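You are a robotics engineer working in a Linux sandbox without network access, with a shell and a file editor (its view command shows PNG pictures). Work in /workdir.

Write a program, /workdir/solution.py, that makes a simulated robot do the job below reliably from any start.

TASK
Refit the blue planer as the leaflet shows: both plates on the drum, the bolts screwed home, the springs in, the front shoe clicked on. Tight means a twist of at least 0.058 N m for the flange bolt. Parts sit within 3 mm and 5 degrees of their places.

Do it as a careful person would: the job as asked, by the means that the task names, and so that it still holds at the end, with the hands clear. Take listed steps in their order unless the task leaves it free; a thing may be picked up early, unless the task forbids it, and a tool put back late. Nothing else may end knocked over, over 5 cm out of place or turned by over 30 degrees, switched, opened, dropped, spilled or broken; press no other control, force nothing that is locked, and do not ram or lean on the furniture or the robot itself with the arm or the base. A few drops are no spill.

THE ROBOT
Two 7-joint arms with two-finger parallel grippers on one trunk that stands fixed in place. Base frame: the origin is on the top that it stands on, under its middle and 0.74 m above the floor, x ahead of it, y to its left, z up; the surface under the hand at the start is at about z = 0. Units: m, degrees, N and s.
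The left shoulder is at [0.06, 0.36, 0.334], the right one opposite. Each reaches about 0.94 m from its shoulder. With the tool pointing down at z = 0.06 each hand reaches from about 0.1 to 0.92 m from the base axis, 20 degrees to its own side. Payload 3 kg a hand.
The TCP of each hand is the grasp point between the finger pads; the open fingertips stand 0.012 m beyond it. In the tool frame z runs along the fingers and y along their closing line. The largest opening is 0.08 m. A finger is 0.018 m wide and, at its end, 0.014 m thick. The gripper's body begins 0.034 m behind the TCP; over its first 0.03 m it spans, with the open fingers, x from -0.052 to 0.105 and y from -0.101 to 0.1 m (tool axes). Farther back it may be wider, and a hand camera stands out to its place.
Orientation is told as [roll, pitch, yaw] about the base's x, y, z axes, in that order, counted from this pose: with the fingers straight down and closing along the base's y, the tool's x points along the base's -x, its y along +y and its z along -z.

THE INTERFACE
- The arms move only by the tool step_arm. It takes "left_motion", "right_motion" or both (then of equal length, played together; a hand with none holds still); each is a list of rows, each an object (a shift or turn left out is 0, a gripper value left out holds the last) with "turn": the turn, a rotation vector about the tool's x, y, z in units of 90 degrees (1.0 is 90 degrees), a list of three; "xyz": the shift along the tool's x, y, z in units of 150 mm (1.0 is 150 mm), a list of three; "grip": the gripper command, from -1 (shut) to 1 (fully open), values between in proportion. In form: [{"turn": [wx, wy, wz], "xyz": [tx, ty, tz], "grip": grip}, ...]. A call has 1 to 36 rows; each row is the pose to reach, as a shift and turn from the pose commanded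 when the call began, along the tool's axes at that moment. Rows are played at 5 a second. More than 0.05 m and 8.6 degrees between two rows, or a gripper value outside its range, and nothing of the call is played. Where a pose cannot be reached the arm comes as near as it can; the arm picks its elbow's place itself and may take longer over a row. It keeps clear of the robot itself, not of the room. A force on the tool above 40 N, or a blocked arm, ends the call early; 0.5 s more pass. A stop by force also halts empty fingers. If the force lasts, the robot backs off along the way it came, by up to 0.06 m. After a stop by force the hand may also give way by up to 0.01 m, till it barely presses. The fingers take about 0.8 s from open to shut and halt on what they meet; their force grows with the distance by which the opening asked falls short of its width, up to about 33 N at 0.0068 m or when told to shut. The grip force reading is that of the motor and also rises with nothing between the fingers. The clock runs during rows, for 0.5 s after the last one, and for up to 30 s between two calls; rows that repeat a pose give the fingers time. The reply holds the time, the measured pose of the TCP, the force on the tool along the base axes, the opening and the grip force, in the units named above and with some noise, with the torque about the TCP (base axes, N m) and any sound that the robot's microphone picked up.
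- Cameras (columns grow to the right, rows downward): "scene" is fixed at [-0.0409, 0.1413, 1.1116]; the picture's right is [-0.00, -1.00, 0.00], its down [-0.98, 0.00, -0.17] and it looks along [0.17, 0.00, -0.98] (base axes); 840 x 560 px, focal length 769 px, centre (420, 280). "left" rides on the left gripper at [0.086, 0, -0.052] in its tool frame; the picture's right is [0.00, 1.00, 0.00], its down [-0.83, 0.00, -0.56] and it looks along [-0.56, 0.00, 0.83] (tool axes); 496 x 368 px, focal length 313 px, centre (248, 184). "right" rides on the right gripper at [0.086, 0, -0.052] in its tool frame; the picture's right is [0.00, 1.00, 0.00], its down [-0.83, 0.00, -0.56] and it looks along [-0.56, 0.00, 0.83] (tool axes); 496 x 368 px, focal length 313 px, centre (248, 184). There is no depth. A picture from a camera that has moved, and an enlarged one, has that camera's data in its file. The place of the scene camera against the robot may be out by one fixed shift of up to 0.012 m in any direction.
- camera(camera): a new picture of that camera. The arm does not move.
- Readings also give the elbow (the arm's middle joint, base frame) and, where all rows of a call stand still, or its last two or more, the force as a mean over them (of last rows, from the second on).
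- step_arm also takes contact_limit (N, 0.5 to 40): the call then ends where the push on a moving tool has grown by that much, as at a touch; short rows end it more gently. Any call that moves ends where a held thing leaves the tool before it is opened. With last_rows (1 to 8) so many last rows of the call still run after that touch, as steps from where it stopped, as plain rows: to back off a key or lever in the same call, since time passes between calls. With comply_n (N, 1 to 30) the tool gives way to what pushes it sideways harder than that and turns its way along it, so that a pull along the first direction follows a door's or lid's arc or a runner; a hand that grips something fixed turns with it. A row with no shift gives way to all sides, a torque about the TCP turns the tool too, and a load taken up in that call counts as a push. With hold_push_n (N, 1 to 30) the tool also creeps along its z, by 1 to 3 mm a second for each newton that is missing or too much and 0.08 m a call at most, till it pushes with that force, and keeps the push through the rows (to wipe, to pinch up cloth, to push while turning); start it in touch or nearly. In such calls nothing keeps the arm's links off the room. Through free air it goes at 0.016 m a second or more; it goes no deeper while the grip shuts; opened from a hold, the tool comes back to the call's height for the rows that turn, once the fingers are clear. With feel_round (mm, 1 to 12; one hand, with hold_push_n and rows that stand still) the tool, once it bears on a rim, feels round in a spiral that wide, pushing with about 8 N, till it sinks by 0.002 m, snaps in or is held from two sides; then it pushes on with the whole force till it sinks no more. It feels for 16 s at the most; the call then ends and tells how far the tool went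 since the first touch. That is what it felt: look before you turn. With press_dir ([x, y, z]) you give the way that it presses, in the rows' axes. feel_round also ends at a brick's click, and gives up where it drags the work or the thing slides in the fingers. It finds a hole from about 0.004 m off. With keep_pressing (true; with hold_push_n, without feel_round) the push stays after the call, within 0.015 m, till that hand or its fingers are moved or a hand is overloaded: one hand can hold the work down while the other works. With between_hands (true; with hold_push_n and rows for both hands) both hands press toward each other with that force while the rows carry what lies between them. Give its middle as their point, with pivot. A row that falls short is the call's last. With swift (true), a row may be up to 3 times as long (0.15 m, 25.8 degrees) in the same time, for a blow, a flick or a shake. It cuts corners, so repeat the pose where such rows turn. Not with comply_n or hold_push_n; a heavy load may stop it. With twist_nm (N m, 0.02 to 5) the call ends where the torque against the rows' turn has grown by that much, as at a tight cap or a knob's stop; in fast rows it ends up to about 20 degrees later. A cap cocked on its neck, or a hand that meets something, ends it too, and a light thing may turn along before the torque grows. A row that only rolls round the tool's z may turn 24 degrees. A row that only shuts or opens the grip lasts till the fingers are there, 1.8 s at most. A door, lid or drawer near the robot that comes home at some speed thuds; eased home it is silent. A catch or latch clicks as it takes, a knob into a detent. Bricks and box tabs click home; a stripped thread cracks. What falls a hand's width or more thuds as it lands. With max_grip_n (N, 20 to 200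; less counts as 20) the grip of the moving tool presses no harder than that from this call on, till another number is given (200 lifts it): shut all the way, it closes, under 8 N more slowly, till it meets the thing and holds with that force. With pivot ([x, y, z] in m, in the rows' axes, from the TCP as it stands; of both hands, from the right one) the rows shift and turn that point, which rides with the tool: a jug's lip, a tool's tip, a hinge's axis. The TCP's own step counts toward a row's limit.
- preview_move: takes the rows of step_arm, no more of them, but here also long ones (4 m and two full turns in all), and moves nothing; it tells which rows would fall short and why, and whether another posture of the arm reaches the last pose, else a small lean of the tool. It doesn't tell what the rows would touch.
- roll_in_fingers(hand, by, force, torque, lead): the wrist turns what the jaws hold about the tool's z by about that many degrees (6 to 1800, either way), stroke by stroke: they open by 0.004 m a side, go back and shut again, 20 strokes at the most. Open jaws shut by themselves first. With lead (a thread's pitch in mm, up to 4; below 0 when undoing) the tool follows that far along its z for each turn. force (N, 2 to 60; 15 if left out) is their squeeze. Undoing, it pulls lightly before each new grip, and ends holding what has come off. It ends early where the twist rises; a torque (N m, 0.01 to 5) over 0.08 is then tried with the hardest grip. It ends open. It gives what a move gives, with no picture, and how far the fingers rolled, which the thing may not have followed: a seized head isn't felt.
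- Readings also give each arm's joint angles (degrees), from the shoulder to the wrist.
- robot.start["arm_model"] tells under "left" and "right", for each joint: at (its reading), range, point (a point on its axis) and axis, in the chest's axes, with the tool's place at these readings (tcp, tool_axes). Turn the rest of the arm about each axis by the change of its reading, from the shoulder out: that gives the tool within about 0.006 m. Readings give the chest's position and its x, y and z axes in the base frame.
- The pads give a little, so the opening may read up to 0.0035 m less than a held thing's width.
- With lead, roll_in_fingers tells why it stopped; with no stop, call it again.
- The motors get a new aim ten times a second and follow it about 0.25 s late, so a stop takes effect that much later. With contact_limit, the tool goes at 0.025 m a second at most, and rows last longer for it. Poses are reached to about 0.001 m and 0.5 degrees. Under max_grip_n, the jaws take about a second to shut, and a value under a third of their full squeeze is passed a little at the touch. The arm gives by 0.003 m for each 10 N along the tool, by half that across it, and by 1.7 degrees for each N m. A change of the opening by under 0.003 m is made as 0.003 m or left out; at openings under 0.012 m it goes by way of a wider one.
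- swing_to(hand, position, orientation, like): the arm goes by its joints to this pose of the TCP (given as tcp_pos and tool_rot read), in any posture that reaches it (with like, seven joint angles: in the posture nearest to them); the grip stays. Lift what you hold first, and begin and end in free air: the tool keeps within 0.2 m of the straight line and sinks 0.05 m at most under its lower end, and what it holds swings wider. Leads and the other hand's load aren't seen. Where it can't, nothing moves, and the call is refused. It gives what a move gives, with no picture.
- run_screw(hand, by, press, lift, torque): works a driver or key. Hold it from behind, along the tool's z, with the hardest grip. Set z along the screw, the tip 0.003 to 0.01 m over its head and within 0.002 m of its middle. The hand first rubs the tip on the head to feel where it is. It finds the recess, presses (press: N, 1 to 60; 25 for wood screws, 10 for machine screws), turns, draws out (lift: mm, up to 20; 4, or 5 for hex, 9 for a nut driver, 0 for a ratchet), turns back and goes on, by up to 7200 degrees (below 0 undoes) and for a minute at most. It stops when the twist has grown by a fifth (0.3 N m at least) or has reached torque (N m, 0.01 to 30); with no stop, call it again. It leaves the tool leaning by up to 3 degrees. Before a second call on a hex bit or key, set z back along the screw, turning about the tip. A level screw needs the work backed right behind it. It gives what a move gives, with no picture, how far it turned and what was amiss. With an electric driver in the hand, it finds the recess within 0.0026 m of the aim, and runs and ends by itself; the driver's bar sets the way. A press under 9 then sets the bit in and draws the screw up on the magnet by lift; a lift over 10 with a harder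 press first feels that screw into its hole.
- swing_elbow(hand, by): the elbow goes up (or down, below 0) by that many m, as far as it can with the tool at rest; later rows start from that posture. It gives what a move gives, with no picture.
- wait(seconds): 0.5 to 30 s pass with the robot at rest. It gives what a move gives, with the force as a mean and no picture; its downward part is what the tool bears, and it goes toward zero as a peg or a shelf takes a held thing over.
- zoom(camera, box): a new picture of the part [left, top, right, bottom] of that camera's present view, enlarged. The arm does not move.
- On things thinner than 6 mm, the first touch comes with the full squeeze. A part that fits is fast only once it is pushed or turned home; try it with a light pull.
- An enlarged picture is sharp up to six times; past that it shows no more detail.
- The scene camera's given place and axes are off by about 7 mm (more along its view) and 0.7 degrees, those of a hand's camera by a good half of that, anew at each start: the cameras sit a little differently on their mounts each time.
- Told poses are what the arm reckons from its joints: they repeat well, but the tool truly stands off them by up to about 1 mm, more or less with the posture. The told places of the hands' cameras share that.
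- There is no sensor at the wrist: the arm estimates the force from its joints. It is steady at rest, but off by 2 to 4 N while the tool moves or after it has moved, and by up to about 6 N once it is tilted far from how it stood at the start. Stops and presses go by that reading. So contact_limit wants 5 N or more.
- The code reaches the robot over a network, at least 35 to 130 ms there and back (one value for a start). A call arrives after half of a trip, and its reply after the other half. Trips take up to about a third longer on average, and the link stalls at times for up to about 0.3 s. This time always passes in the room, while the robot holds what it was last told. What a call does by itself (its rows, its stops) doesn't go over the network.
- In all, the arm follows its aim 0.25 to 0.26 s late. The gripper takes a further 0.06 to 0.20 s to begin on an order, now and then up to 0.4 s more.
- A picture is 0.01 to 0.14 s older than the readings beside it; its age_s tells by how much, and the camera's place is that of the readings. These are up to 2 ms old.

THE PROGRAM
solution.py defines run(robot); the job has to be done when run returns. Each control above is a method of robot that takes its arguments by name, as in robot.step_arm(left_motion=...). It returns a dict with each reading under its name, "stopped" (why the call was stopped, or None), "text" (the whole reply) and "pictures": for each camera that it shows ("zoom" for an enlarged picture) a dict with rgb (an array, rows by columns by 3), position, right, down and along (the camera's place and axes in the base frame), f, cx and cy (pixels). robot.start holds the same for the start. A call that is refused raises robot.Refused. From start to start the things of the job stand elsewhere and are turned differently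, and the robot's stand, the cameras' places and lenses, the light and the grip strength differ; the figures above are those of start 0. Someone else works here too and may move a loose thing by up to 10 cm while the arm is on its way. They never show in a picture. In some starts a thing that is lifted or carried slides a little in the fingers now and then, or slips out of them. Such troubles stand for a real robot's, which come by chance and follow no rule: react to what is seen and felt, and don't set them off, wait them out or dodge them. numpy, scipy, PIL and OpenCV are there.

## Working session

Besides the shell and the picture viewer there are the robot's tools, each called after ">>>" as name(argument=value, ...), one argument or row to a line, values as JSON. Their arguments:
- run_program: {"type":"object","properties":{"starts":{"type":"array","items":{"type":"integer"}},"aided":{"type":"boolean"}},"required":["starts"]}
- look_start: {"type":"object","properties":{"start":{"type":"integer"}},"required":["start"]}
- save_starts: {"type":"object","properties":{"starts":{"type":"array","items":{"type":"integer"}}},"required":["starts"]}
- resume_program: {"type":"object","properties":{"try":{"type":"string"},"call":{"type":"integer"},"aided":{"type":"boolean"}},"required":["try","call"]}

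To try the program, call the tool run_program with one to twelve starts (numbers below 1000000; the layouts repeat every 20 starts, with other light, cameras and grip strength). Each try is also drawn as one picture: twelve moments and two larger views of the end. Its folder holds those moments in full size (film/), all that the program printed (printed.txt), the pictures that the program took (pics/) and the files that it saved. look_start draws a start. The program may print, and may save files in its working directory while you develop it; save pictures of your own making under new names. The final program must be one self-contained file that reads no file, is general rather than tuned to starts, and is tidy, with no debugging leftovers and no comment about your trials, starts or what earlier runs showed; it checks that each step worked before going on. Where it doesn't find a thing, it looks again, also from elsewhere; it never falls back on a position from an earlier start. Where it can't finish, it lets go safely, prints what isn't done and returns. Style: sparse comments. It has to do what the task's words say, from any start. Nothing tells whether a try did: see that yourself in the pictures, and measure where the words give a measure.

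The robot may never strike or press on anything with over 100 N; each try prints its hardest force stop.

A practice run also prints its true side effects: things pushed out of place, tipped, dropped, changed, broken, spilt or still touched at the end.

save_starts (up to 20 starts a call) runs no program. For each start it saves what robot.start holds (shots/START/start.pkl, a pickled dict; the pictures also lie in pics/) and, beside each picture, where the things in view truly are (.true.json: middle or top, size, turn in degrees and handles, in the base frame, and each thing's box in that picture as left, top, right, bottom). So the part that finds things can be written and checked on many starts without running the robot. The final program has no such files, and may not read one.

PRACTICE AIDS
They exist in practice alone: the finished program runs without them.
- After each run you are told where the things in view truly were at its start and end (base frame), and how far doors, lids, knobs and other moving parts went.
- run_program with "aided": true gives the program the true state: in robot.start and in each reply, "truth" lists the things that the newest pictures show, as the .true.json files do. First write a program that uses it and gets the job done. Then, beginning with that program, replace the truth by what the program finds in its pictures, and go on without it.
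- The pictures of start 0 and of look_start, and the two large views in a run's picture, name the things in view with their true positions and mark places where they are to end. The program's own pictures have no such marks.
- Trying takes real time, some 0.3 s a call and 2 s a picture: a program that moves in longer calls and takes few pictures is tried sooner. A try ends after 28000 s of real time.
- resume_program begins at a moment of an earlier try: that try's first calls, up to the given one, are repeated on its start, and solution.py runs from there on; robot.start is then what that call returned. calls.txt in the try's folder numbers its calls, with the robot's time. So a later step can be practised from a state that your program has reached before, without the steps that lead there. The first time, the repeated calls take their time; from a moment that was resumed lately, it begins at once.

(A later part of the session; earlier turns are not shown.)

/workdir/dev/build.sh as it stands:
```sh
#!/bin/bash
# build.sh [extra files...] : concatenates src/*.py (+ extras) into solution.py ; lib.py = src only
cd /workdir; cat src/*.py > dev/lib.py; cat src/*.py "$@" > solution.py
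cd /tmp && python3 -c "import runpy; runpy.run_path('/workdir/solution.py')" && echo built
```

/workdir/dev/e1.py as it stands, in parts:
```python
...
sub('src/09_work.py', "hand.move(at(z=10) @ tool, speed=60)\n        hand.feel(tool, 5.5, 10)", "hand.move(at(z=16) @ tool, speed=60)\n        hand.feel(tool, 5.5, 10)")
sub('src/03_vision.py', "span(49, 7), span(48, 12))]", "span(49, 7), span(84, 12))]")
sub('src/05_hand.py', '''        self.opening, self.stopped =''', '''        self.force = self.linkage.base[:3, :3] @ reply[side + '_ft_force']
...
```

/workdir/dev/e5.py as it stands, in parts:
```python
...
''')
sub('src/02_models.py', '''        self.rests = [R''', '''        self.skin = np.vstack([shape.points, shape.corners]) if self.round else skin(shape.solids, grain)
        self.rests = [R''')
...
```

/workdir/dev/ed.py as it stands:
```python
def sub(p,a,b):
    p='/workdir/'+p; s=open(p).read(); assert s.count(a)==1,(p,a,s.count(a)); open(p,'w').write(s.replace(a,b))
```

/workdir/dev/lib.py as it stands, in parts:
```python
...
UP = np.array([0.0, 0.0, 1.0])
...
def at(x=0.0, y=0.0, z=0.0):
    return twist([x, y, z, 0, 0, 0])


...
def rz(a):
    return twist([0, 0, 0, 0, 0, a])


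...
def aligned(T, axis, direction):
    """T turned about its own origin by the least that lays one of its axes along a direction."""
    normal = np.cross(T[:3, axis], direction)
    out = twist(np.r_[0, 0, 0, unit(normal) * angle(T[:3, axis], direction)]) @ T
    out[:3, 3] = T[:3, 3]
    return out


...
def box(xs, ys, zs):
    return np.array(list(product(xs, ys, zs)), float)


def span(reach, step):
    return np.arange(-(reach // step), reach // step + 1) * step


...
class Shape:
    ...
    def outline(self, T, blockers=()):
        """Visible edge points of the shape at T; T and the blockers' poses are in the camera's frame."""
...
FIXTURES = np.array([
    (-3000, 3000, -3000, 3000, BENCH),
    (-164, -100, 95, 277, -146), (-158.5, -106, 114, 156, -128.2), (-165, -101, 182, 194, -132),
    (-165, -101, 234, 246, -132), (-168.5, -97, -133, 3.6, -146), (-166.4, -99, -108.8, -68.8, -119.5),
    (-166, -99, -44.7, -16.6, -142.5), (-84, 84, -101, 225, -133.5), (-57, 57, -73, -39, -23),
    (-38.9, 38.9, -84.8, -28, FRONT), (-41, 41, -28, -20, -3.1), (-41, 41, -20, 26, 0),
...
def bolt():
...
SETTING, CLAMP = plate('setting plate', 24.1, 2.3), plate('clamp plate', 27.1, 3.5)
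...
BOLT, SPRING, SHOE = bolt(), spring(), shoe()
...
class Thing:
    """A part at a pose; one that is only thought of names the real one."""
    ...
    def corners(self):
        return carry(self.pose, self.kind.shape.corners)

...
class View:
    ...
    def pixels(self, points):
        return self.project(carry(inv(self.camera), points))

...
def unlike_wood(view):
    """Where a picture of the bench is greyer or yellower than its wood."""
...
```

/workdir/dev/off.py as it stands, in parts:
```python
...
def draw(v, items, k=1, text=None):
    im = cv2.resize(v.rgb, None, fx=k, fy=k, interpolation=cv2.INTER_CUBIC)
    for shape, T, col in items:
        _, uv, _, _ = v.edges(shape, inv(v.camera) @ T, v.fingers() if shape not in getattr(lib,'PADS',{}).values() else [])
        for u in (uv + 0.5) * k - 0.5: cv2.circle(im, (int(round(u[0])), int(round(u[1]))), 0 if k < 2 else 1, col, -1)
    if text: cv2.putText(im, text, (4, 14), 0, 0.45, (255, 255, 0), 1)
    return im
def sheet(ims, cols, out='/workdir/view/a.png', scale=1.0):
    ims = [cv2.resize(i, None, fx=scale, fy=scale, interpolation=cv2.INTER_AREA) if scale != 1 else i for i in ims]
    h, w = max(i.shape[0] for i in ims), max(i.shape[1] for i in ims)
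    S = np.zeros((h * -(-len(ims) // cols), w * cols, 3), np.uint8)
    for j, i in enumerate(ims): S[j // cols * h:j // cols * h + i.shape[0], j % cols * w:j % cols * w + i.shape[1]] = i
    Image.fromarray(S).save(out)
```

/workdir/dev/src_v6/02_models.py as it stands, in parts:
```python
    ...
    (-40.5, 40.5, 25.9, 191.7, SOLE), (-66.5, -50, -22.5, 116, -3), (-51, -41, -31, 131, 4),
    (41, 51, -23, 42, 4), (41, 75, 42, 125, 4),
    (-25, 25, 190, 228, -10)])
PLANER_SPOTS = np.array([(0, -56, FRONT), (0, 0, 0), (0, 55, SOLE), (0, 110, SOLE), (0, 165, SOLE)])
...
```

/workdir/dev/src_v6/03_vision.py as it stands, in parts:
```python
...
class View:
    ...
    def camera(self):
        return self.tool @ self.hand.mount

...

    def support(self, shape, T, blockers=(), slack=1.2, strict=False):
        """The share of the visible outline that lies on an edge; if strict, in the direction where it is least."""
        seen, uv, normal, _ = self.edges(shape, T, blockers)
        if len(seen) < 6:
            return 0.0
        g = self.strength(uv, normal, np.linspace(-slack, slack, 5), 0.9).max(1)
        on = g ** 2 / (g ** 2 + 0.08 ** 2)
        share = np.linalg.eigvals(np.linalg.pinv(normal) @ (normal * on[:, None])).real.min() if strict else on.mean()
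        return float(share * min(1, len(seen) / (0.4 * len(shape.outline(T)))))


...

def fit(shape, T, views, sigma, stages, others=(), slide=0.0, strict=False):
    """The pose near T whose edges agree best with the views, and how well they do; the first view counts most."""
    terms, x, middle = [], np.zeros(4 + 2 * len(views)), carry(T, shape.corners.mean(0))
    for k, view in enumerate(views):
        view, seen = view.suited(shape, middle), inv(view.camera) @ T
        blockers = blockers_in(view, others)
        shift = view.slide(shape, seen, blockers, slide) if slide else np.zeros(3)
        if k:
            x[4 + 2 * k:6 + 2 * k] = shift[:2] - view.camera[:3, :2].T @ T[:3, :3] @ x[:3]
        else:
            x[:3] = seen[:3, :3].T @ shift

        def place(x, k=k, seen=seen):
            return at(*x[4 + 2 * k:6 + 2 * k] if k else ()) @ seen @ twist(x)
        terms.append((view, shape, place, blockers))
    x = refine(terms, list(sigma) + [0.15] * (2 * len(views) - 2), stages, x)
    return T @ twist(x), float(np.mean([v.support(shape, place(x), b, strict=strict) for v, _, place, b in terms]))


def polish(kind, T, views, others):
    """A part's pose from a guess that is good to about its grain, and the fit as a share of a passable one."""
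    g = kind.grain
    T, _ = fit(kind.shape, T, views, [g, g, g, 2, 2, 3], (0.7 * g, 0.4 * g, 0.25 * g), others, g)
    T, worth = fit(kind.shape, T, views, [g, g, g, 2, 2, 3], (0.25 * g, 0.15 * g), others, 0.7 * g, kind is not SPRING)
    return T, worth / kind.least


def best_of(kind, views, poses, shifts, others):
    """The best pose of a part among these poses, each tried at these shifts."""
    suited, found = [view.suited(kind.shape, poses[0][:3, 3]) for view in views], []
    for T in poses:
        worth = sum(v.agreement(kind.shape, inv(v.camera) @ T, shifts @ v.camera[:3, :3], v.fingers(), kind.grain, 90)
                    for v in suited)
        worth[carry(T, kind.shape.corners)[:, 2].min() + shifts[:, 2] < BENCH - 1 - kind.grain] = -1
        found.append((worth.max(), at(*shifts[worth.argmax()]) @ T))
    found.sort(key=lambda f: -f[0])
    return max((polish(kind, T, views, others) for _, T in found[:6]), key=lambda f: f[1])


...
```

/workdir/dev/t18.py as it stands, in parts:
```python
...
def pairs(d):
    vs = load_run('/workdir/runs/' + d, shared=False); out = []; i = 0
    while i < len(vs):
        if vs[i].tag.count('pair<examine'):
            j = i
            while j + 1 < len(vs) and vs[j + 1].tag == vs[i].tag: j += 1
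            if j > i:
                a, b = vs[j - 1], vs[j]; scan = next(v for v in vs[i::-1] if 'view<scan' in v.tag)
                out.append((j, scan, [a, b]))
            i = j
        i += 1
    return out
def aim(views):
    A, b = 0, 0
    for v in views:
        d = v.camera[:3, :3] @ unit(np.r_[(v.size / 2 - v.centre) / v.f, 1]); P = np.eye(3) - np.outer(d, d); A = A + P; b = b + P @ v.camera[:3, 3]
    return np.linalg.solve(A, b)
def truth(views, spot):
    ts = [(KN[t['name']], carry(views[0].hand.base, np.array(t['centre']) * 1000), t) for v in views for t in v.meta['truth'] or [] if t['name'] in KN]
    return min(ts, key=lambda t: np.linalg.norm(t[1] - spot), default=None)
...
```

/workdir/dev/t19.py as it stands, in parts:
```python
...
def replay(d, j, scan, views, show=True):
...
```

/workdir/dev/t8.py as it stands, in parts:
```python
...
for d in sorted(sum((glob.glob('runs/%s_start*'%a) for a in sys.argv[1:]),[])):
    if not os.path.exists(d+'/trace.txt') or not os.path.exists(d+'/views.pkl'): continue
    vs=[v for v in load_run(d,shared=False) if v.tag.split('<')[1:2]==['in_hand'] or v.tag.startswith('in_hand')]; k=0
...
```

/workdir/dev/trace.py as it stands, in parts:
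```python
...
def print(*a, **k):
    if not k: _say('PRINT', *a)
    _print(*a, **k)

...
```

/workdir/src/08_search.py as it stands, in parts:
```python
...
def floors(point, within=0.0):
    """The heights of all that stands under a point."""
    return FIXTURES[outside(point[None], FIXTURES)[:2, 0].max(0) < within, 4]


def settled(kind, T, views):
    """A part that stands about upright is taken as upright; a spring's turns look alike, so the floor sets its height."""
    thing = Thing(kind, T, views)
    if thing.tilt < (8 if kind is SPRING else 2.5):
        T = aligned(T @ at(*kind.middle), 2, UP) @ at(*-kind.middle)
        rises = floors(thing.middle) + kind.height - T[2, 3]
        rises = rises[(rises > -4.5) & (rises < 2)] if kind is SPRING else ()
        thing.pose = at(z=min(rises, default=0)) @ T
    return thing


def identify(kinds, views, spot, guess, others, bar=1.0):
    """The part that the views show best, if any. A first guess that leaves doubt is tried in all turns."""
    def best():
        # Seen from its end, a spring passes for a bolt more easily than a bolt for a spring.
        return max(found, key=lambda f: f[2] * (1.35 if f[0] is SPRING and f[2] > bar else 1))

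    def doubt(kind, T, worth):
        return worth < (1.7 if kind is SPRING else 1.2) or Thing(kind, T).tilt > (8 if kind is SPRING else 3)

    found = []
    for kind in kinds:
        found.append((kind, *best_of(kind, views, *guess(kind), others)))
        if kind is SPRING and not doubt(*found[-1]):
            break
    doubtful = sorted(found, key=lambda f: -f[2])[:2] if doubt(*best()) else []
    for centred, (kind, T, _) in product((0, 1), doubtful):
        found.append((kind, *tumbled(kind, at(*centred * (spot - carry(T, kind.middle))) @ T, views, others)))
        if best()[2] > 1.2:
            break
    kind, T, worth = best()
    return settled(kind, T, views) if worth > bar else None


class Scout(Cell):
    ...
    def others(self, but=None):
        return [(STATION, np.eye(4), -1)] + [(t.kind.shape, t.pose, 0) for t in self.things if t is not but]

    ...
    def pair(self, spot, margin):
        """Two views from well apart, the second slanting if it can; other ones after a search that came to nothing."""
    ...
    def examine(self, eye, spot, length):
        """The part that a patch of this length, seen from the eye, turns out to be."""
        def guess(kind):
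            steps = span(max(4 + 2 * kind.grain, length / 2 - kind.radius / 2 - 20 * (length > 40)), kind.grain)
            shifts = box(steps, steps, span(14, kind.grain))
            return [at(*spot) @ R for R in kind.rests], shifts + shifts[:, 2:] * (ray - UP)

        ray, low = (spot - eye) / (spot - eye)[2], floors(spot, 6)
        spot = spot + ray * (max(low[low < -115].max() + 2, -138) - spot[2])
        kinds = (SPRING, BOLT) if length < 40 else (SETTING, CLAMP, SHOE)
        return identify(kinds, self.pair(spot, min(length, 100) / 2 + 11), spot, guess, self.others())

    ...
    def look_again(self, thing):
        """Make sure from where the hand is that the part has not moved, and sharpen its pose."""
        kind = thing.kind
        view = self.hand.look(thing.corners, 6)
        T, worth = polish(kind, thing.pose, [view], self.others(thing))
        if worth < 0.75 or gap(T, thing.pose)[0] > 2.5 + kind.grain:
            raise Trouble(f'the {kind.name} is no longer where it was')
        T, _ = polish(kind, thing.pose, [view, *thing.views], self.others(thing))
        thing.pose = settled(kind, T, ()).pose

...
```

View /workdir/view/a.png

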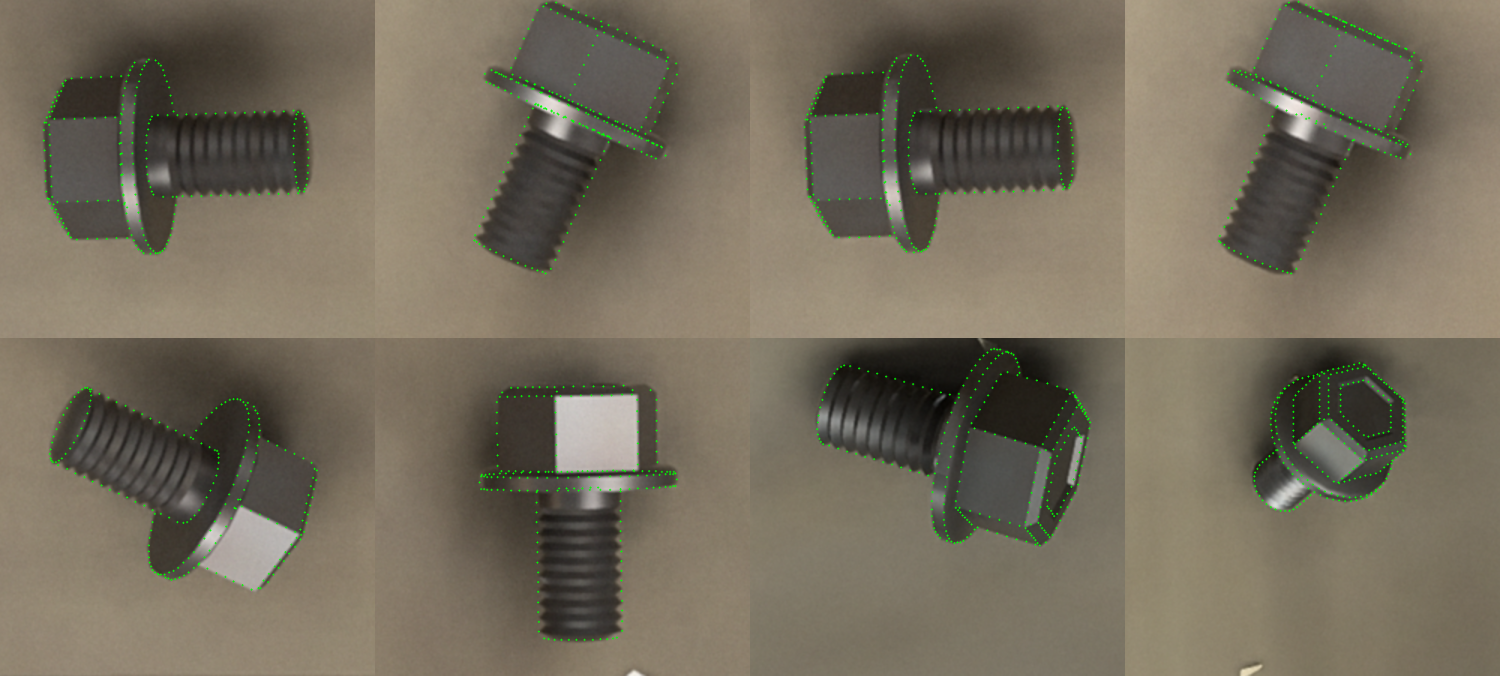

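```bash
cd /workdir && PYTHONPATH=dev python3 - <<'E'
from ed import sub
sub('src/03_vision.py', '''    def support(self, shape, T, blockers=(), slack=1.2, strict=False):
        """The share of the visible outline that lies on an edge; if strict, in the direction where it is least."""''',
'''    def support(self, shape, T, blockers=(), slack=1.2, strict=0.0):
        """The share of the visible outline that lies on an edge; strict weighs in the direction where it is least."""''')
sub('src/03_vision.py', '''        share = np.linalg.eigvals(np.linalg.pinv(normal) @ (normal * on[:, None])).real.min() if strict else on.mean()
        return float(share * min(1, len(seen) / (0.4 * len(shape.outline(T)))))''',
'''        least = np.linalg.eigvals(np.linalg.pinv(normal) @ (normal * on[:, None])).real.min()
        return float((strict * least + (1 - strict) * on.mean()) * min(1, len(seen) / (0.4 * len(shape.outline(T)))))''')
sub('src/03_vision.py', 'others=(), slide=0.0, strict=False):', 'others=(), slide=0.0, strict=0.0):')
sub('src/03_vision.py', '''    g = kind.grain
    T, _ = fit(kind.shape, T, views, [g, g, g, 2, 2, 3], (0.7 * g, 0.4 * g, 0.25 * g), others, g)
    T, worth = fit(kind.shape, T, views, [g, g, g, 2, 2, 3], (0.25 * g, 0.15 * g), others, 0.7 * g, kind is not SPRING)
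''', '''    g, strict = kind.grain, 0 if kind is SPRING else 0.5 if Thing(kind, T).lying else 1
    T, _ = fit(kind.shape, T, views, [g, g, g, 2, 2, 3], (0.7 * g, 0.4 * g, 0.25 * g), others, g)
    T, worth = fit(kind.shape, T, views, [g, g, g, 2, 2, 3], (0.25 * g, 0.15 * g), others, 0.7 * g, strict)
''')
sub('src/03_vision.py', '''    return max((polish(kind, T, views, others) for _, T in found[:6]), key=lambda f: f[1])
''', '''    best = max((polish(kind, T, views, others) for _, T in found[:6]), key=lambda f: f[1])
    again = [best[0] @ rz(spin) for spin in (span(20, 20) if kind is BOLT else (0,))]
    return max(best, *(polish(kind, T, views, others) for T in again), key=lambda f: f[1])
''')
sub('src/08_search.py', '''    """A part that stands about upright is taken as upright; a spring's turns look alike, so the floor sets its height."""
    thing = Thing(kind, T, views)
    if thing.tilt < (8 if kind is SPRING else 2.5):
        T = aligned(T @ at(*kind.middle), 2, UP) @ at(*-kind.middle)
        rises = floors(thing.middle) + kind.height - T[2, 3]
        rises = rises[(rises > -4.5) & (rises < 2)] if kind is SPRING else ()
        thing.pose = at(z=min(rises, default=0)) @ T
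    return thing
''', '''    """A part that is about upright is taken as upright. The floor sets the height of a spring and a lying bolt."""
    thing = Thing(kind, T, views)
    upright = thing.tilt < (8 if kind is SPRING else 2.5)
    if upright:
        thing.pose = aligned(T @ at(*kind.middle), 2, UP) @ at(*-kind.middle)
    if thing.lying or upright and kind is SPRING:
        way = UP if upright else thing.middle - views[0].camera[:3, 3]
        rises = floors(thing.middle) - thing.corners[:, 2].min()
        thing.pose = at(*way / way[2] * min(rises[(rises > -4.5) & (rises < 2)], default=0)) @ thing.pose
    return thing
''')
sub('src/08_search.py', "thing.pose = settled(kind, T, ()).pose", "thing.pose = settled(kind, T, [view]).pose")
E
dev/build.sh; cd dev; (timeout 550 python3 t19.py bo 049_start0 > /tmp/a.txt 2>&1 &  timeout 550 python3 t19.py sp 049_start12 049_start6 > /tmp/b.txt 2>&1; wait; cat /tmp/a.txt /tmp/b.txt)
```

```text
built
ok  049_start0 44 bolt t102 [-186.  174. -145.] -> bolt t102 e[-0.2  0.1  0.3] | sp 0.41 bo 1.29 bo~1.29
ok  049_start0 51 bolt t102 [-186.  174. -145.] -> bolt t102 e[-0.2  0.1  0.3] | sp 0.36 bo 1.28 bo~1.28
ok  049_start0 58 bolt t102 [  20. -250. -145.] -> bolt t102 e[-0.6 -0.9  0.3] | sp 0.36 bo 1.55 bo~1.54
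ok  049_start0 68 bolt t102 [  21. -251. -145.] -> bolt t103 e[-0.5  0.4  0.2] | sp 0.34 bo 1.29 bo~0.76
ok  049_start0 74 bolt t102 [  21. -251. -145.] -> bolt t102 e[-1.   0.4  0.2] | sp 0.31 bo 1.28 bo~1.26
BAD 049_start0 80 bolt t102 [  23. -252. -145.] -> NONE | sp 0.30 bo 0.99 bo~0.73 sp~0.31 bo~0.76 sp~0.30
ok  049_start0 220 bolt t102 [  21. -251. -145.] -> bolt t102 e[-0.5  0.1  0.4] | sp 0.38 bo 1.50 bo~1.51
ok  049_start0 227 bolt t68 [ 161. -181. -146.] -> bolt t 68 e[-0.6  0.6 -0. ] | sp 0.34 bo 1.37 bo~1.36
ok  049_start0 232 bolt t67 [ 159. -181. -146.] -> bolt t 68 e[-0.5  0.2  0. ] | sp 0.40 bo 1.39 bo~1.39
ok  049_start12 56 spring t0 [-157.  -51. -138.] -> spring t  0 e[ 0.6 -0.3  0.6] | sp 1.21 bo 1.26 bo~1.36
ok  049_start12 64 spring t0 [-106.  -55. -138.] -> spring t  0 e[1.  1.  0.6] | sp 2.17
ok  049_start12 73 spring t0 [-157.  -52. -138.] -> spring t 11 e[1.5 1.6 2.4] | sp 1.55 bo 1.08 sp~1.97
ok  049_start12 82 spring t0 [-106.  -55. -138.] -> spring t  0 e[1.4 0.6 0.6] | sp 2.16
ok  049_start12 91 spring t0 [-157.  -52. -138.] -> spring t 13 e[1.3 1.6 2.7] | sp 1.55 bo 1.01 sp~1.95
ok  049_start12 100 spring t0 [-106.  -55. -138.] -> spring t  0 e[1.1 0.8 0.6] | sp 2.14
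ok  049_start12 109 spring t0 [-157.  -52. -138.] -> spring t 14 e[1.2 1.6 2.4] | sp 1.55 bo 1.06 sp~1.94
ok  049_start12 118 spring t0 [-157.  -52. -138.] -> spring t 13 e[1.5 1.6 1.9] | sp 1.55 bo 1.07 sp~1.96
ok  049_start12 129 spring t0 [-106.  -55. -138.] -> spring t  0 e[1.1 0.8 0.5] | sp 2.20
ok  049_start12 135 spring t0 [-106.  -54. -138.] -> spring t  0 e[ 0.5 -0.5  0.6] | sp 2.05
ok  049_start12 141 spring t0 [-106.  -55. -138.] -> spring t  0 e[1.1 0.8 0.5] | sp 2.19
ok  049_start6 56 spring t0 [-128.  -61. -138.] -> spring t  0 e[ 0.2 -0.5  0.6] | sp 1.98
ok  049_start6 66 spring t0 [-165.  -61. -138.] -> spring t 11 e[ 2.  -0.6  2.5] | sp 1.06 bo 1.27 bo~1.42 sp~1.58
ok  049_start6 139 spring t0 [-164.  -62. -138.] -> spring t 11 e[-0.   1.5  1. ] | sp 1.46 bo 1.00 sp~1.48
```

```bash
cd /workdir/dev && cat > t21.py <<'E'
from t19 import *
for d in sys.argv[1:]:
    if not os.path.exists('/workdir/runs/'+d+'/views.pkl'): continue
    for j,scan,views in pairs(d):
        spot=aim(views); t=truth(views,spot)
        if not t or np.linalg.norm(t[1]-spot)>30:
            print(spot.round(), end=' '); replay(d,j,scan,views)
E
(timeout 550 python3 t21.py 049_start0 049_start4 049_start6 049_start7  > /tmp/a.txt 2>&1 &  timeout 550 python3 t21.py 049_start10 049_start11 049_start12 049_start16 048_start4 048_start11 > /tmp/b.txt 2>&1; wait; cat /tmp/a.txt /tmp/b.txt)
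```

```text
[  63.  172. -131.] ok  049_start0 100 nothing -> NONE | se 0.30 cl 0.24 fr 0.42 fr~0.41 se~0.25 fr~0.45 se~0.27
[  58.  174. -131.] ok  049_start0 125 nothing -> NONE | se 0.85 cl 0.82 fr 0.46 se~0.23 cl~0.46 se~0.35 cl~0.55
[  50.  -31. -132.] ok  049_start0 201 nothing -> NONE | sp 0.23 bo 0.18 sp~0.24 bo~0.17 sp~0.15 bo~0.24
[  57.  174. -131.] ok  049_start4 74 nothing -> NONE | se 0.42 cl 0.48 fr 0.42 cl~0.35 se~0.32 cl~0.46 se~0.35
[  63.  171. -131.] ok  049_start4 77 nothing -> NONE | se 0.25 cl 0.24 fr 0.41 fr~0.46 se~0.24 fr~0.39 se~0.22
[  57.  174. -131.] ok  049_start4 88 nothing -> NONE | se 0.48 cl 0.48 fr 0.41 cl~0.35 se~0.34 cl~0.52 se~0.51
[  73.  181. -131.] ok  049_start6 91 nothing -> NONE | sp 0.40 bo 0.44 bo~0.55 sp~0.39 bo~0.49 sp~0.43
[  57.  175. -131.] ok  049_start6 97 nothing -> NONE | se 0.42 cl 0.48 fr 0.43 cl~0.38 fr~0.44 cl~0.30 fr~0.55
[  62.  172. -131.] ok  049_start6 103 nothing -> NONE | se 0.31 cl 0.27 fr 0.45 fr~0.48 se~0.31 fr~0.46 se~0.22
[  57.  179. -132.] ok  049_start6 106 nothing -> NONE | se 0.46 cl 0.51 fr 0.44 cl~0.13 se~0.52 cl~0.47 se~0.33
[  58.  174. -132.] ok  049_start6 112 nothing -> NONE | se 0.44 cl 0.49 fr 0.47 cl~0.14 fr~0.44 cl~0.38 fr~0.46
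[  73.  185. -132.] ok  049_start6 116 nothing -> NONE | sp 0.45 bo 0.45 bo~0.46 sp~0.45 bo~0.49 sp~0.34
[  72.  184. -131.] ok  049_start7 90 nothing -> NONE | sp 0.42 bo 0.50 bo~0.53 sp~0.48 bo~0.51 sp~0.45
[  57.  175. -132.] ok  049_start7 96 nothing -> NONE | se 0.78 cl 0.57 fr 0.37 se~0.26 cl~0.37 se~0.50 cl~0.46
[  62.  172. -132.] ok  049_start7 102 nothing -> NONE | se 0.29 cl 0.25 fr 0.38 fr~0.37 se~0.26 fr~0.37 se~0.25
[  57.  180. -131.] ok  049_start7 105 nothing -> NONE | se 0.41 cl 0.57 fr 0.54 cl~0.27 fr~0.42 cl~0.47 fr~0.42
[  58.  175. -131.] ok  049_start7 111 nothing -> NONE | se 0.51 cl 0.79 fr 0.35 cl~0.22 se~0.28 cl~0.43 se~0.51
[  71.  185. -131.] ok  049_start7 115 nothing -> NONE | sp 0.43 bo 0.52 bo~0.49 sp~0.48 bo~0.51 sp~0.37
[  58.  174. -131.] ok  049_start7 125 nothing -> NONE | se 0.54 cl 0.56 fr 0.35 cl~0.18 se~0.28 cl~0.30 se~0.54
```

```bash
cd /workdir && PYTHONPATH=dev python3 - <<'E'
from ed import sub
sub('src/08_search.py', '''        kinds = (SPRING, BOLT) if length < 40 else (SETTING, CLAMP, SHOE)
        return identify(kinds, self.pair(spot, min(length, 100) / 2 + 11), spot, guess, self.others())''',
'''        kinds, bar = ((SPRING, BOLT), 0.85) if length < 40 else ((SETTING, CLAMP, SHOE), 1.0)
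        return identify(kinds, self.pair(spot, min(length, 100) / 2 + 11), spot, guess, self.others(), bar)''')
sub('src/08_search.py', 'def identify(kinds, views, spot, guess, others, bar=1.0):', 'def identify(kinds, views, spot, guess, others, bar):')
E
dev/build.sh; cd dev; python3 - <<'E'
from t18 import *
ims=[]
for j,scan,views in pairs('049_start7'):
    if j in (90,96):
        m=unlike_wood(scan); im=draw(scan,[],1,str(j)); im[m]=im[m]//2+np.array([120,0,0],np.uint8)
        for b in FIXTURES[8:]:
            cv2.polylines(im,[scan.pixels(box(b[:2],b[2:4],(b[4],))[[0,1,3,2]]).astype(np.int32)],True,(0,255,0),1)
        ims+=[im]+[draw(v,[],1) for v in views]
sheet(ims,3,scale=0.9)
E
```

```text
built
```

View /workdir/view/a.png

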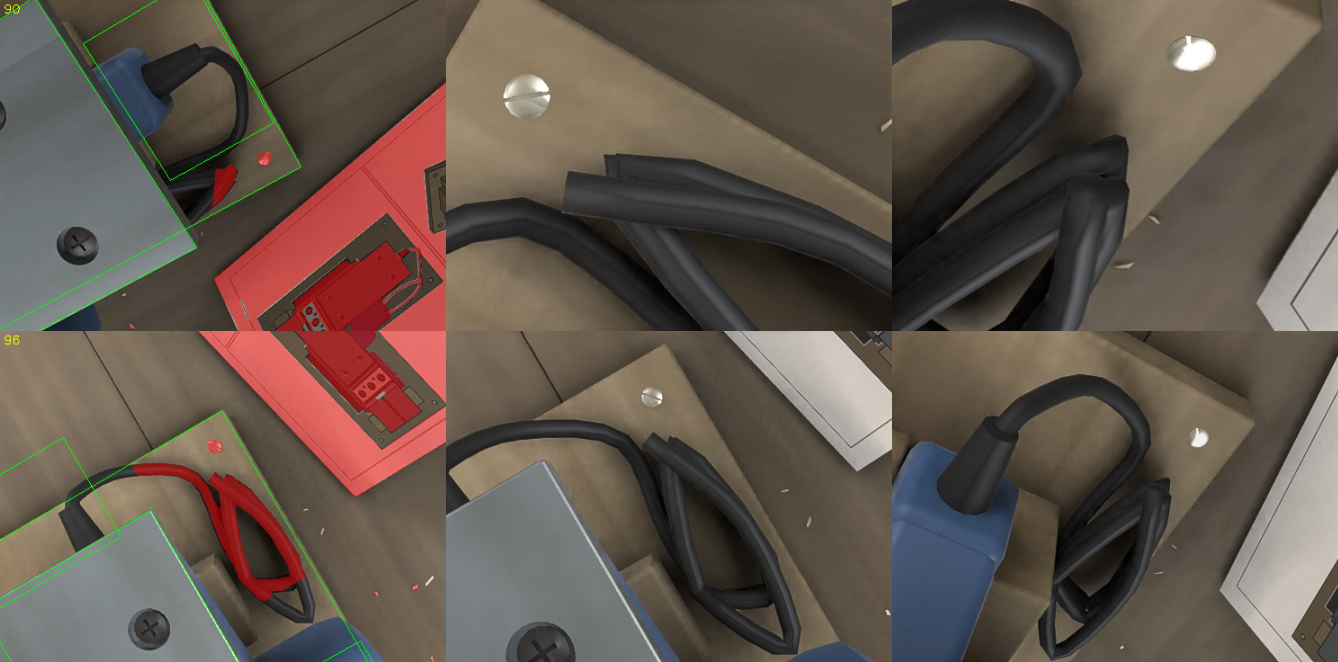

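```bash
cd /workdir && PYTHONPATH=dev python3 - <<'E'
from ed import sub
sub('src/02_models.py', '''(41, 75, 42, 125, 4),
    (-25, 25, 190, 228, -10)])''', '''(41, 75, 42, 125, 4),
    (-25, 25, 190, 228, -10), (25, 78, 125, 222, -99)])''')
E
dev/build.sh dev/rec.py dev/trace.py dev/noscrew.py; cat dev/sum.sh dev/tr.sh
```

```text
built
#!/bin/bash
# sum.sh NNN [pattern]: short trace of each start of a run
for d in $(ls -d /workdir/runs/$1_start* | sort -V); do echo "== $(basename $d)"; grep -E "${2:-PRINT|RAISED|None  \[|heard|left the tool}" $d/trace.txt | grep -vE "bring_out|insert  ->|scan \(|pick \(.*-> None|look_again.*-> None" | cut -c1-${3:-200}; done
#!/bin/bash
# tr.sh RUN from to [width]: trace lines between robot times, shortened
awk -v a=$2 -v b=$3 '$1>=a && $1<=b' /workdir/runs/$1/trace.txt | grep -vE "bring_out|rebase|swing" | sed -E 's/ +/ /g; s/\[0s\]//; s/ -> None//; s/\[ /[/g; s/ \]/]/g; s/(left|right) hand/h/' | cut -c1-${4:-170}
```

>>> run_program(
  starts=[0,4,11,12,8,13,17,18],
  aided=true,
)

```text
start 0: the program ran to its end; ended at 3105 s after 1550 calls; force stops 0; side effects: none; picture: runs/053_start0/film.png
truly, at the start (base frame, m): setting plate middle [0.144, 0.2, 0.021], turned -90.0 degrees; drum clamp plate middle [0.144, 0.148, 0.022], turned -90.0 degrees; shoe spring middle [0.147, -0.101, 0.014], turned -87.0 degrees; shoe spring middle [0.163, -0.071, 0.014], turned -90.0 degrees; flange bolt middle [0.091, 0.134, 0.007], turned -62.0 degrees; flange bolt middle [0.161, 0.105, 0.022], turned -90.0 degrees; flange bolt middle [0.146, 0.081, 0.022], turned -90.0 degrees; front shoe middle [0.14, -0.2, 0.014], turned -84.0 degrees; planer leaflet middle [0.477, 0.329, 0.133], turned -83.0 degrees
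truly, at the end (base frame, m): drum clamp plate middle [0.277, -0.04, 0.156], turned -89.0 degrees; shoe spring middle [0.147, -0.101, 0.014], turned -87.0 degrees; shoe spring middle [0.163, -0.071, 0.014], turned -90.0 degrees; flange bolt middle [0.294, -0.285, 0.007], turned -153.0 degrees; flange bolt middle [0.25, -0.04, 0.16], turned -121.0 degrees; flange bolt middle [0.304, -0.04, 0.16], turned -116.0 degrees; front shoe middle [0.14, -0.2, 0.014], turned -84.0 degrees; pivot nut middle [0.277, -0.42, 0.049], turned -90.0 degrees; new bar middle [0.277, -0.54, 0.042], turned -90.0 degrees; latch leaflet middle [0.521, -0.53, 0.133], turned -90.0 degrees
Setback: the right arm fell short.
Setback: there is no way to grip the bolt.
Setback: there is no way to grip the bolt.
Setback: there is no way to grip the bolt.
Setback: the bolt cannot be got at.
Not done: bolt, spring, spring, front shoe.

start 4: the program ran to its end; ended at 619 s after 397 calls; force stops 0; side effects: none; picture: runs/053_start4/film.png
truly, at the start (base frame, m): setting plate middle [0.194, 0.25, 0.021], turned -90.0 degrees; drum clamp plate middle [0.194, 0.198, 0.022], turned -90.0 degrees; shoe spring middle [0.175, -0.021, 0.014], turned -90.0 degrees; shoe spring middle [0.213, -0.021, 0.014], turned -90.0 degrees; flange bolt middle [0.181, 0.155, 0.022], turned -90.0 degrees; flange bolt middle [0.211, 0.155, 0.022], turned -90.0 degrees; flange bolt middle [0.216, 0.12, 0.022], turned 29.0 degrees; front shoe middle [0.194, -0.079, 0.025], turned -90.0 degrees; planer leaflet middle [0.545, 0.333, 0.133], turned -80.0 degrees
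truly, at the end (base frame, m): setting plate middle [0.327, 0.01, 0.153], turned -91.0 degrees; drum clamp plate middle [0.327, 0.01, 0.156], turned -91.0 degrees; shoe spring middle [0.305, -0.046, 0.147], turned -112.0 degrees; shoe spring middle [0.35, -0.046, 0.147], turned -67.0 degrees; flange bolt middle [0.354, 0.01, 0.16], turned -120.0 degrees; flange bolt middle [0.3, 0.01, 0.16], turned -120.0 degrees; flange bolt middle [0.327, 0.01, 0.16], turned 62.0 degrees; front shoe middle [0.327, -0.046, 0.149], turned -90.0 degrees; pivot nut middle [0.327, -0.37, 0.049], turned -90.0 degrees
The spring is not on its seat.

start 11: the program ran to its end; ended at 568 s after 377 calls; force stops 0; side effects: none; picture: runs/053_start11/film.png
truly, at the start (base frame, m): setting plate middle [0.244, 0.15, 0.021], turned -90.0 degrees; drum clamp plate middle [0.244, 0.098, 0.022], turned -90.0 degrees; shoe spring middle [0.225, -0.121, 0.014], turned -90.0 degrees; shoe spring middle [0.263, -0.121, 0.014], turned -90.0 degrees; flange bolt middle [0.231, 0.055, 0.022], turned -90.0 degrees; flange bolt middle [0.261, 0.055, 0.022], turned -90.0 degrees; flange bolt middle [0.246, 0.031, 0.022], turned -90.0 degrees; front shoe middle [0.317, -0.345, 0.017], turned 36.0 degrees; planer leaflet middle [0.579, 0.168, 0.133], turned -75.0 degrees
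truly, at the end (base frame, m): setting plate middle [0.377, -0.09, 0.153], turned -90.0 degrees; drum clamp plate middle [0.377, -0.09, 0.156], turned -90.0 degrees; shoe spring middle [0.355, -0.146, 0.147], turned -92.0 degrees; shoe spring middle [0.399, -0.146, 0.147], turned -97.0 degrees; flange bolt middle [0.377, -0.09, 0.16], turned -120.0 degrees; flange bolt middle [0.35, -0.09, 0.16], turned -124.0 degrees; flange bolt middle [0.404, -0.09, 0.16], turned -120.0 degrees; front shoe middle [0.377, -0.146, 0.149], turned 90.0 degrees; pivot nut middle [0.377, -0.47, 0.049], turned -90.0 degrees
Setback: the left arm was stopped: stopped in row 3 (left hand): the held thing left the tool; the commanded pose is now the measured one.

start 12: the program ran to its end; ended at 1109 s after 516 calls; force stops 0; side effects: none; picture: runs/053_start12/film.png
truly, at the start (base frame, m): setting plate middle [0.194, 0.15, 0.021], turned -90.0 degrees; drum clamp plate middle [0.194, 0.098, 0.022], turned -90.0 degrees; shoe spring middle [0.17, -0.142, 0.014], turned -103.0 degrees; shoe spring middle [0.221, -0.145, 0.014], turned -84.0 degrees; flange bolt middle [0.181, 0.055, 0.022], turned -90.0 degrees; flange bolt middle [0.211, 0.055, 0.022], turned -90.0 degrees; flange bolt middle [0.196, 0.031, 0.022], turned -90.0 degrees; front shoe middle [0.193, -0.237, 0.018], turned -168.0 degrees; planer leaflet middle [0.549, 0.291, 0.133], turned -81.0 degrees
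truly, at the end (base frame, m): drum clamp plate middle [0.327, -0.09, 0.156], turned -89.0 degrees; shoe spring middle [0.305, -0.147, 0.147], turned -177.0 degrees; shoe spring middle [0.221, -0.145, 0.014], turned -84.0 degrees; flange bolt middle [0.354, -0.09, 0.16], turned -120.0 degrees; flange bolt middle [0.3, -0.09, 0.16], turned -115.0 degrees; flange bolt middle [0.327, -0.09, 0.16], turned -120.0 degrees; front shoe middle [0.193, -0.237, 0.018], turned -168.0 degrees
Setback: the spring is no longer where it was.
Setback: the spring is no longer where it was.
Setback: the spring is no longer where it was.
Setback: the spring is no longer where it was.
Setback: there is no way to grip the spring.
Setback: there is no way to grip the spring.
Setback: there is no way to grip the spring.
Not done: spring, front shoe.

start 8: the program ran to its end; ended at 3188 s after 1475 calls; force stops 0; side effects: none; picture: runs/053_start8/film.png
truly, at the start (base frame, m): setting plate middle [0.244, 0.25, 0.021], turned -90.0 degrees; drum clamp plate middle [0.244, 0.198, 0.022], turned -90.0 degrees; shoe spring middle [0.225, -0.021, 0.014], turned -90.0 degrees; shoe spring middle [0.262, -0.02, 0.014], turned -86.0 degrees; flange bolt middle [0.231, 0.155, 0.022], turned -90.0 degrees; flange bolt middle [0.261, 0.155, 0.022], turned -90.0 degrees; flange bolt middle [0.246, 0.131, 0.022], turned -90.0 degrees; front shoe middle [0.252, -0.143, 0.014], turned 99.0 degrees; planer leaflet middle [0.594, 0.379, 0.133], turned -91.0 degrees
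truly, at the end (base frame, m): setting plate middle [0.377, 0.01, 0.153], turned -91.0 degrees; drum clamp plate middle [0.377, 0.01, 0.156], turned -90.0 degrees; shoe spring middle [0.355, -0.046, 0.147], turned -86.0 degrees; shoe spring middle [0.399, -0.046, 0.147], turned -87.0 degrees; flange bolt middle [0.404, 0.01, 0.16], turned -116.0 degrees; flange bolt middle [0.35, 0.01, 0.16], turned -120.0 degrees; flange bolt middle [0.377, 0.01, 0.16], turned -121.0 degrees; front shoe middle [0.377, -0.046, 0.149], turned 90.0 degrees; pivot nut middle [0.377, -0.37, 0.049], turned -90.0 degrees
Setback: the front shoe was not gripped.
Setback: the front shoe was not gripped.
Setback: the fingers met something on their way to the front shoe.
Setback: the front shoe cannot be got at.
Setback: the front shoe cannot be got at.

start 13: the program ran to its end; ended at 587 s after 365 calls; force stops 0; side effects: none; picture: runs/053_start13/film.png
truly, at the start (base frame, m): setting plate middle [0.244, 0.3, 0.021], turned -90.0 degrees; drum clamp plate middle [0.244, 0.248, 0.022], turned -90.0 degrees; shoe spring middle [0.225, 0.001, 0.014], turned -76.0 degrees; shoe spring middle [0.266, 0.007, 0.014], turned -69.0 degrees; flange bolt middle [0.231, 0.205, 0.022], turned -90.0 degrees; flange bolt middle [0.261, 0.205, 0.022], turned -90.0 degrees; flange bolt middle [0.246, 0.181, 0.022], turned -90.0 degrees; front shoe middle [0.227, -0.094, 0.017], turned 113.0 degrees; planer leaflet middle [0.619, 0.373, 0.133], turned -94.0 degrees
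truly, at the end (base frame, m): setting plate middle [0.377, 0.06, 0.153], turned -90.0 degrees; drum clamp plate middle [0.377, 0.06, 0.156], turned -91.0 degrees; shoe spring middle [0.355, 0.004, 0.147], turned -159.0 degrees; shoe spring middle [0.399, 0.004, 0.147], turned 51.0 degrees; flange bolt middle [0.404, 0.06, 0.16], turned -120.0 degrees; flange bolt middle [0.35, 0.06, 0.16], turned -116.0 degrees; flange bolt middle [0.377, 0.06, 0.16], turned -120.0 degrees; front shoe middle [0.377, 0.004, 0.149], turned 90.0 degrees; pivot nut middle [0.377, -0.32, 0.049], turned -90.0 degrees

start 17: the program ran to its end; ended at 1139 s after 699 calls; force stops 1, the hardest at 40 N; side effects: none; picture: runs/053_start17/film.png
truly, at the start (base frame, m): setting plate middle [0.144, 0.2, 0.021], turned -90.0 degrees; drum clamp plate middle [0.144, 0.148, 0.022], turned -90.0 degrees; front shoe middle [0.142, -0.193, 0.017], turned 68.0 degrees; planer leaflet middle [0.517, 0.324, 0.133], turned -90.0 degrees
truly, at the end (base frame, m): setting plate middle [0.277, -0.04, 0.153], turned -89.0 degrees; drum clamp plate middle [0.277, -0.04, 0.156], turned -90.0 degrees; shoe spring middle [0.299, -0.096, 0.147], turned -20.0 degrees; shoe spring middle [0.255, -0.096, 0.147], turned 68.0 degrees; flange bolt middle [0.277, -0.04, 0.16], turned -121.0 degrees; flange bolt middle [0.25, -0.04, 0.16], turned -121.0 degrees; flange bolt middle [0.304, -0.04, 0.16], turned -120.0 degrees; front shoe middle [0.277, -0.096, 0.149], turned 90.0 degrees; pivot nut middle [0.277, -0.42, 0.049], turned -90.0 degrees
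The spring is not on its seat.

start 18: the program ran to its end; ended at 3537 s after 1666 calls; force stops 0; side effects: none; picture: runs/053_start18/film.png
truly, at the start (base frame, m): setting plate middle [0.244, 0.3, 0.021], turned -90.0 degrees; drum clamp plate middle [0.244, 0.248, 0.022], turned -90.0 degrees; shoe spring middle [0.225, 0.029, 0.014], turned -90.0 degrees; shoe spring middle [0.244, -0.002, 0.014], turned -79.0 degrees; flange bolt middle [0.231, 0.205, 0.022], turned -90.0 degrees; flange bolt middle [0.261, 0.205, 0.022], turned -90.0 degrees; flange bolt middle [0.246, 0.181, 0.022], turned -90.0 degrees; front shoe middle [0.232, -0.082, 0.018], turned 96.0 degrees; planer leaflet middle [0.552, 0.444, 0.133], turned -76.0 degrees; door key middle [0.333, 0.766, 0.044], turned -90.0 degrees; door knob middle [0.333, 0.815, 0.045], turned -90.0 degrees
truly, at the end (base frame, m): drum clamp plate middle [0.377, 0.06, 0.156], turned -90.0 degrees; shoe spring middle [0.354, 0.004, 0.147], turned -90.0 degrees; shoe spring middle [0.399, 0.005, 0.147], turned -82.0 degrees; flange bolt middle [0.377, 0.06, 0.16], turned -120.0 degrees; flange bolt middle [0.35, 0.06, 0.16], turned -121.0 degrees; flange bolt middle [0.404, 0.06, 0.16], turned -123.0 degrees; front shoe middle [0.217, 0.514, 0.029], turned -86.0 degrees; planer leaflet middle [0.552, 0.444, 0.133], turned -76.0 degrees; door key middle [0.333, 0.766, 0.044], turned -90.0 degrees
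Setback: the spring is no longer where it was.
Setback: the front shoe is no longer where it was.
Setback: the front shoe cannot be got at.
Setback: there is no way to grip the front shoe.
Setback: the front shoe cannot be got at.
Setback: no front shoe was found.
Not done: front shoe.
```

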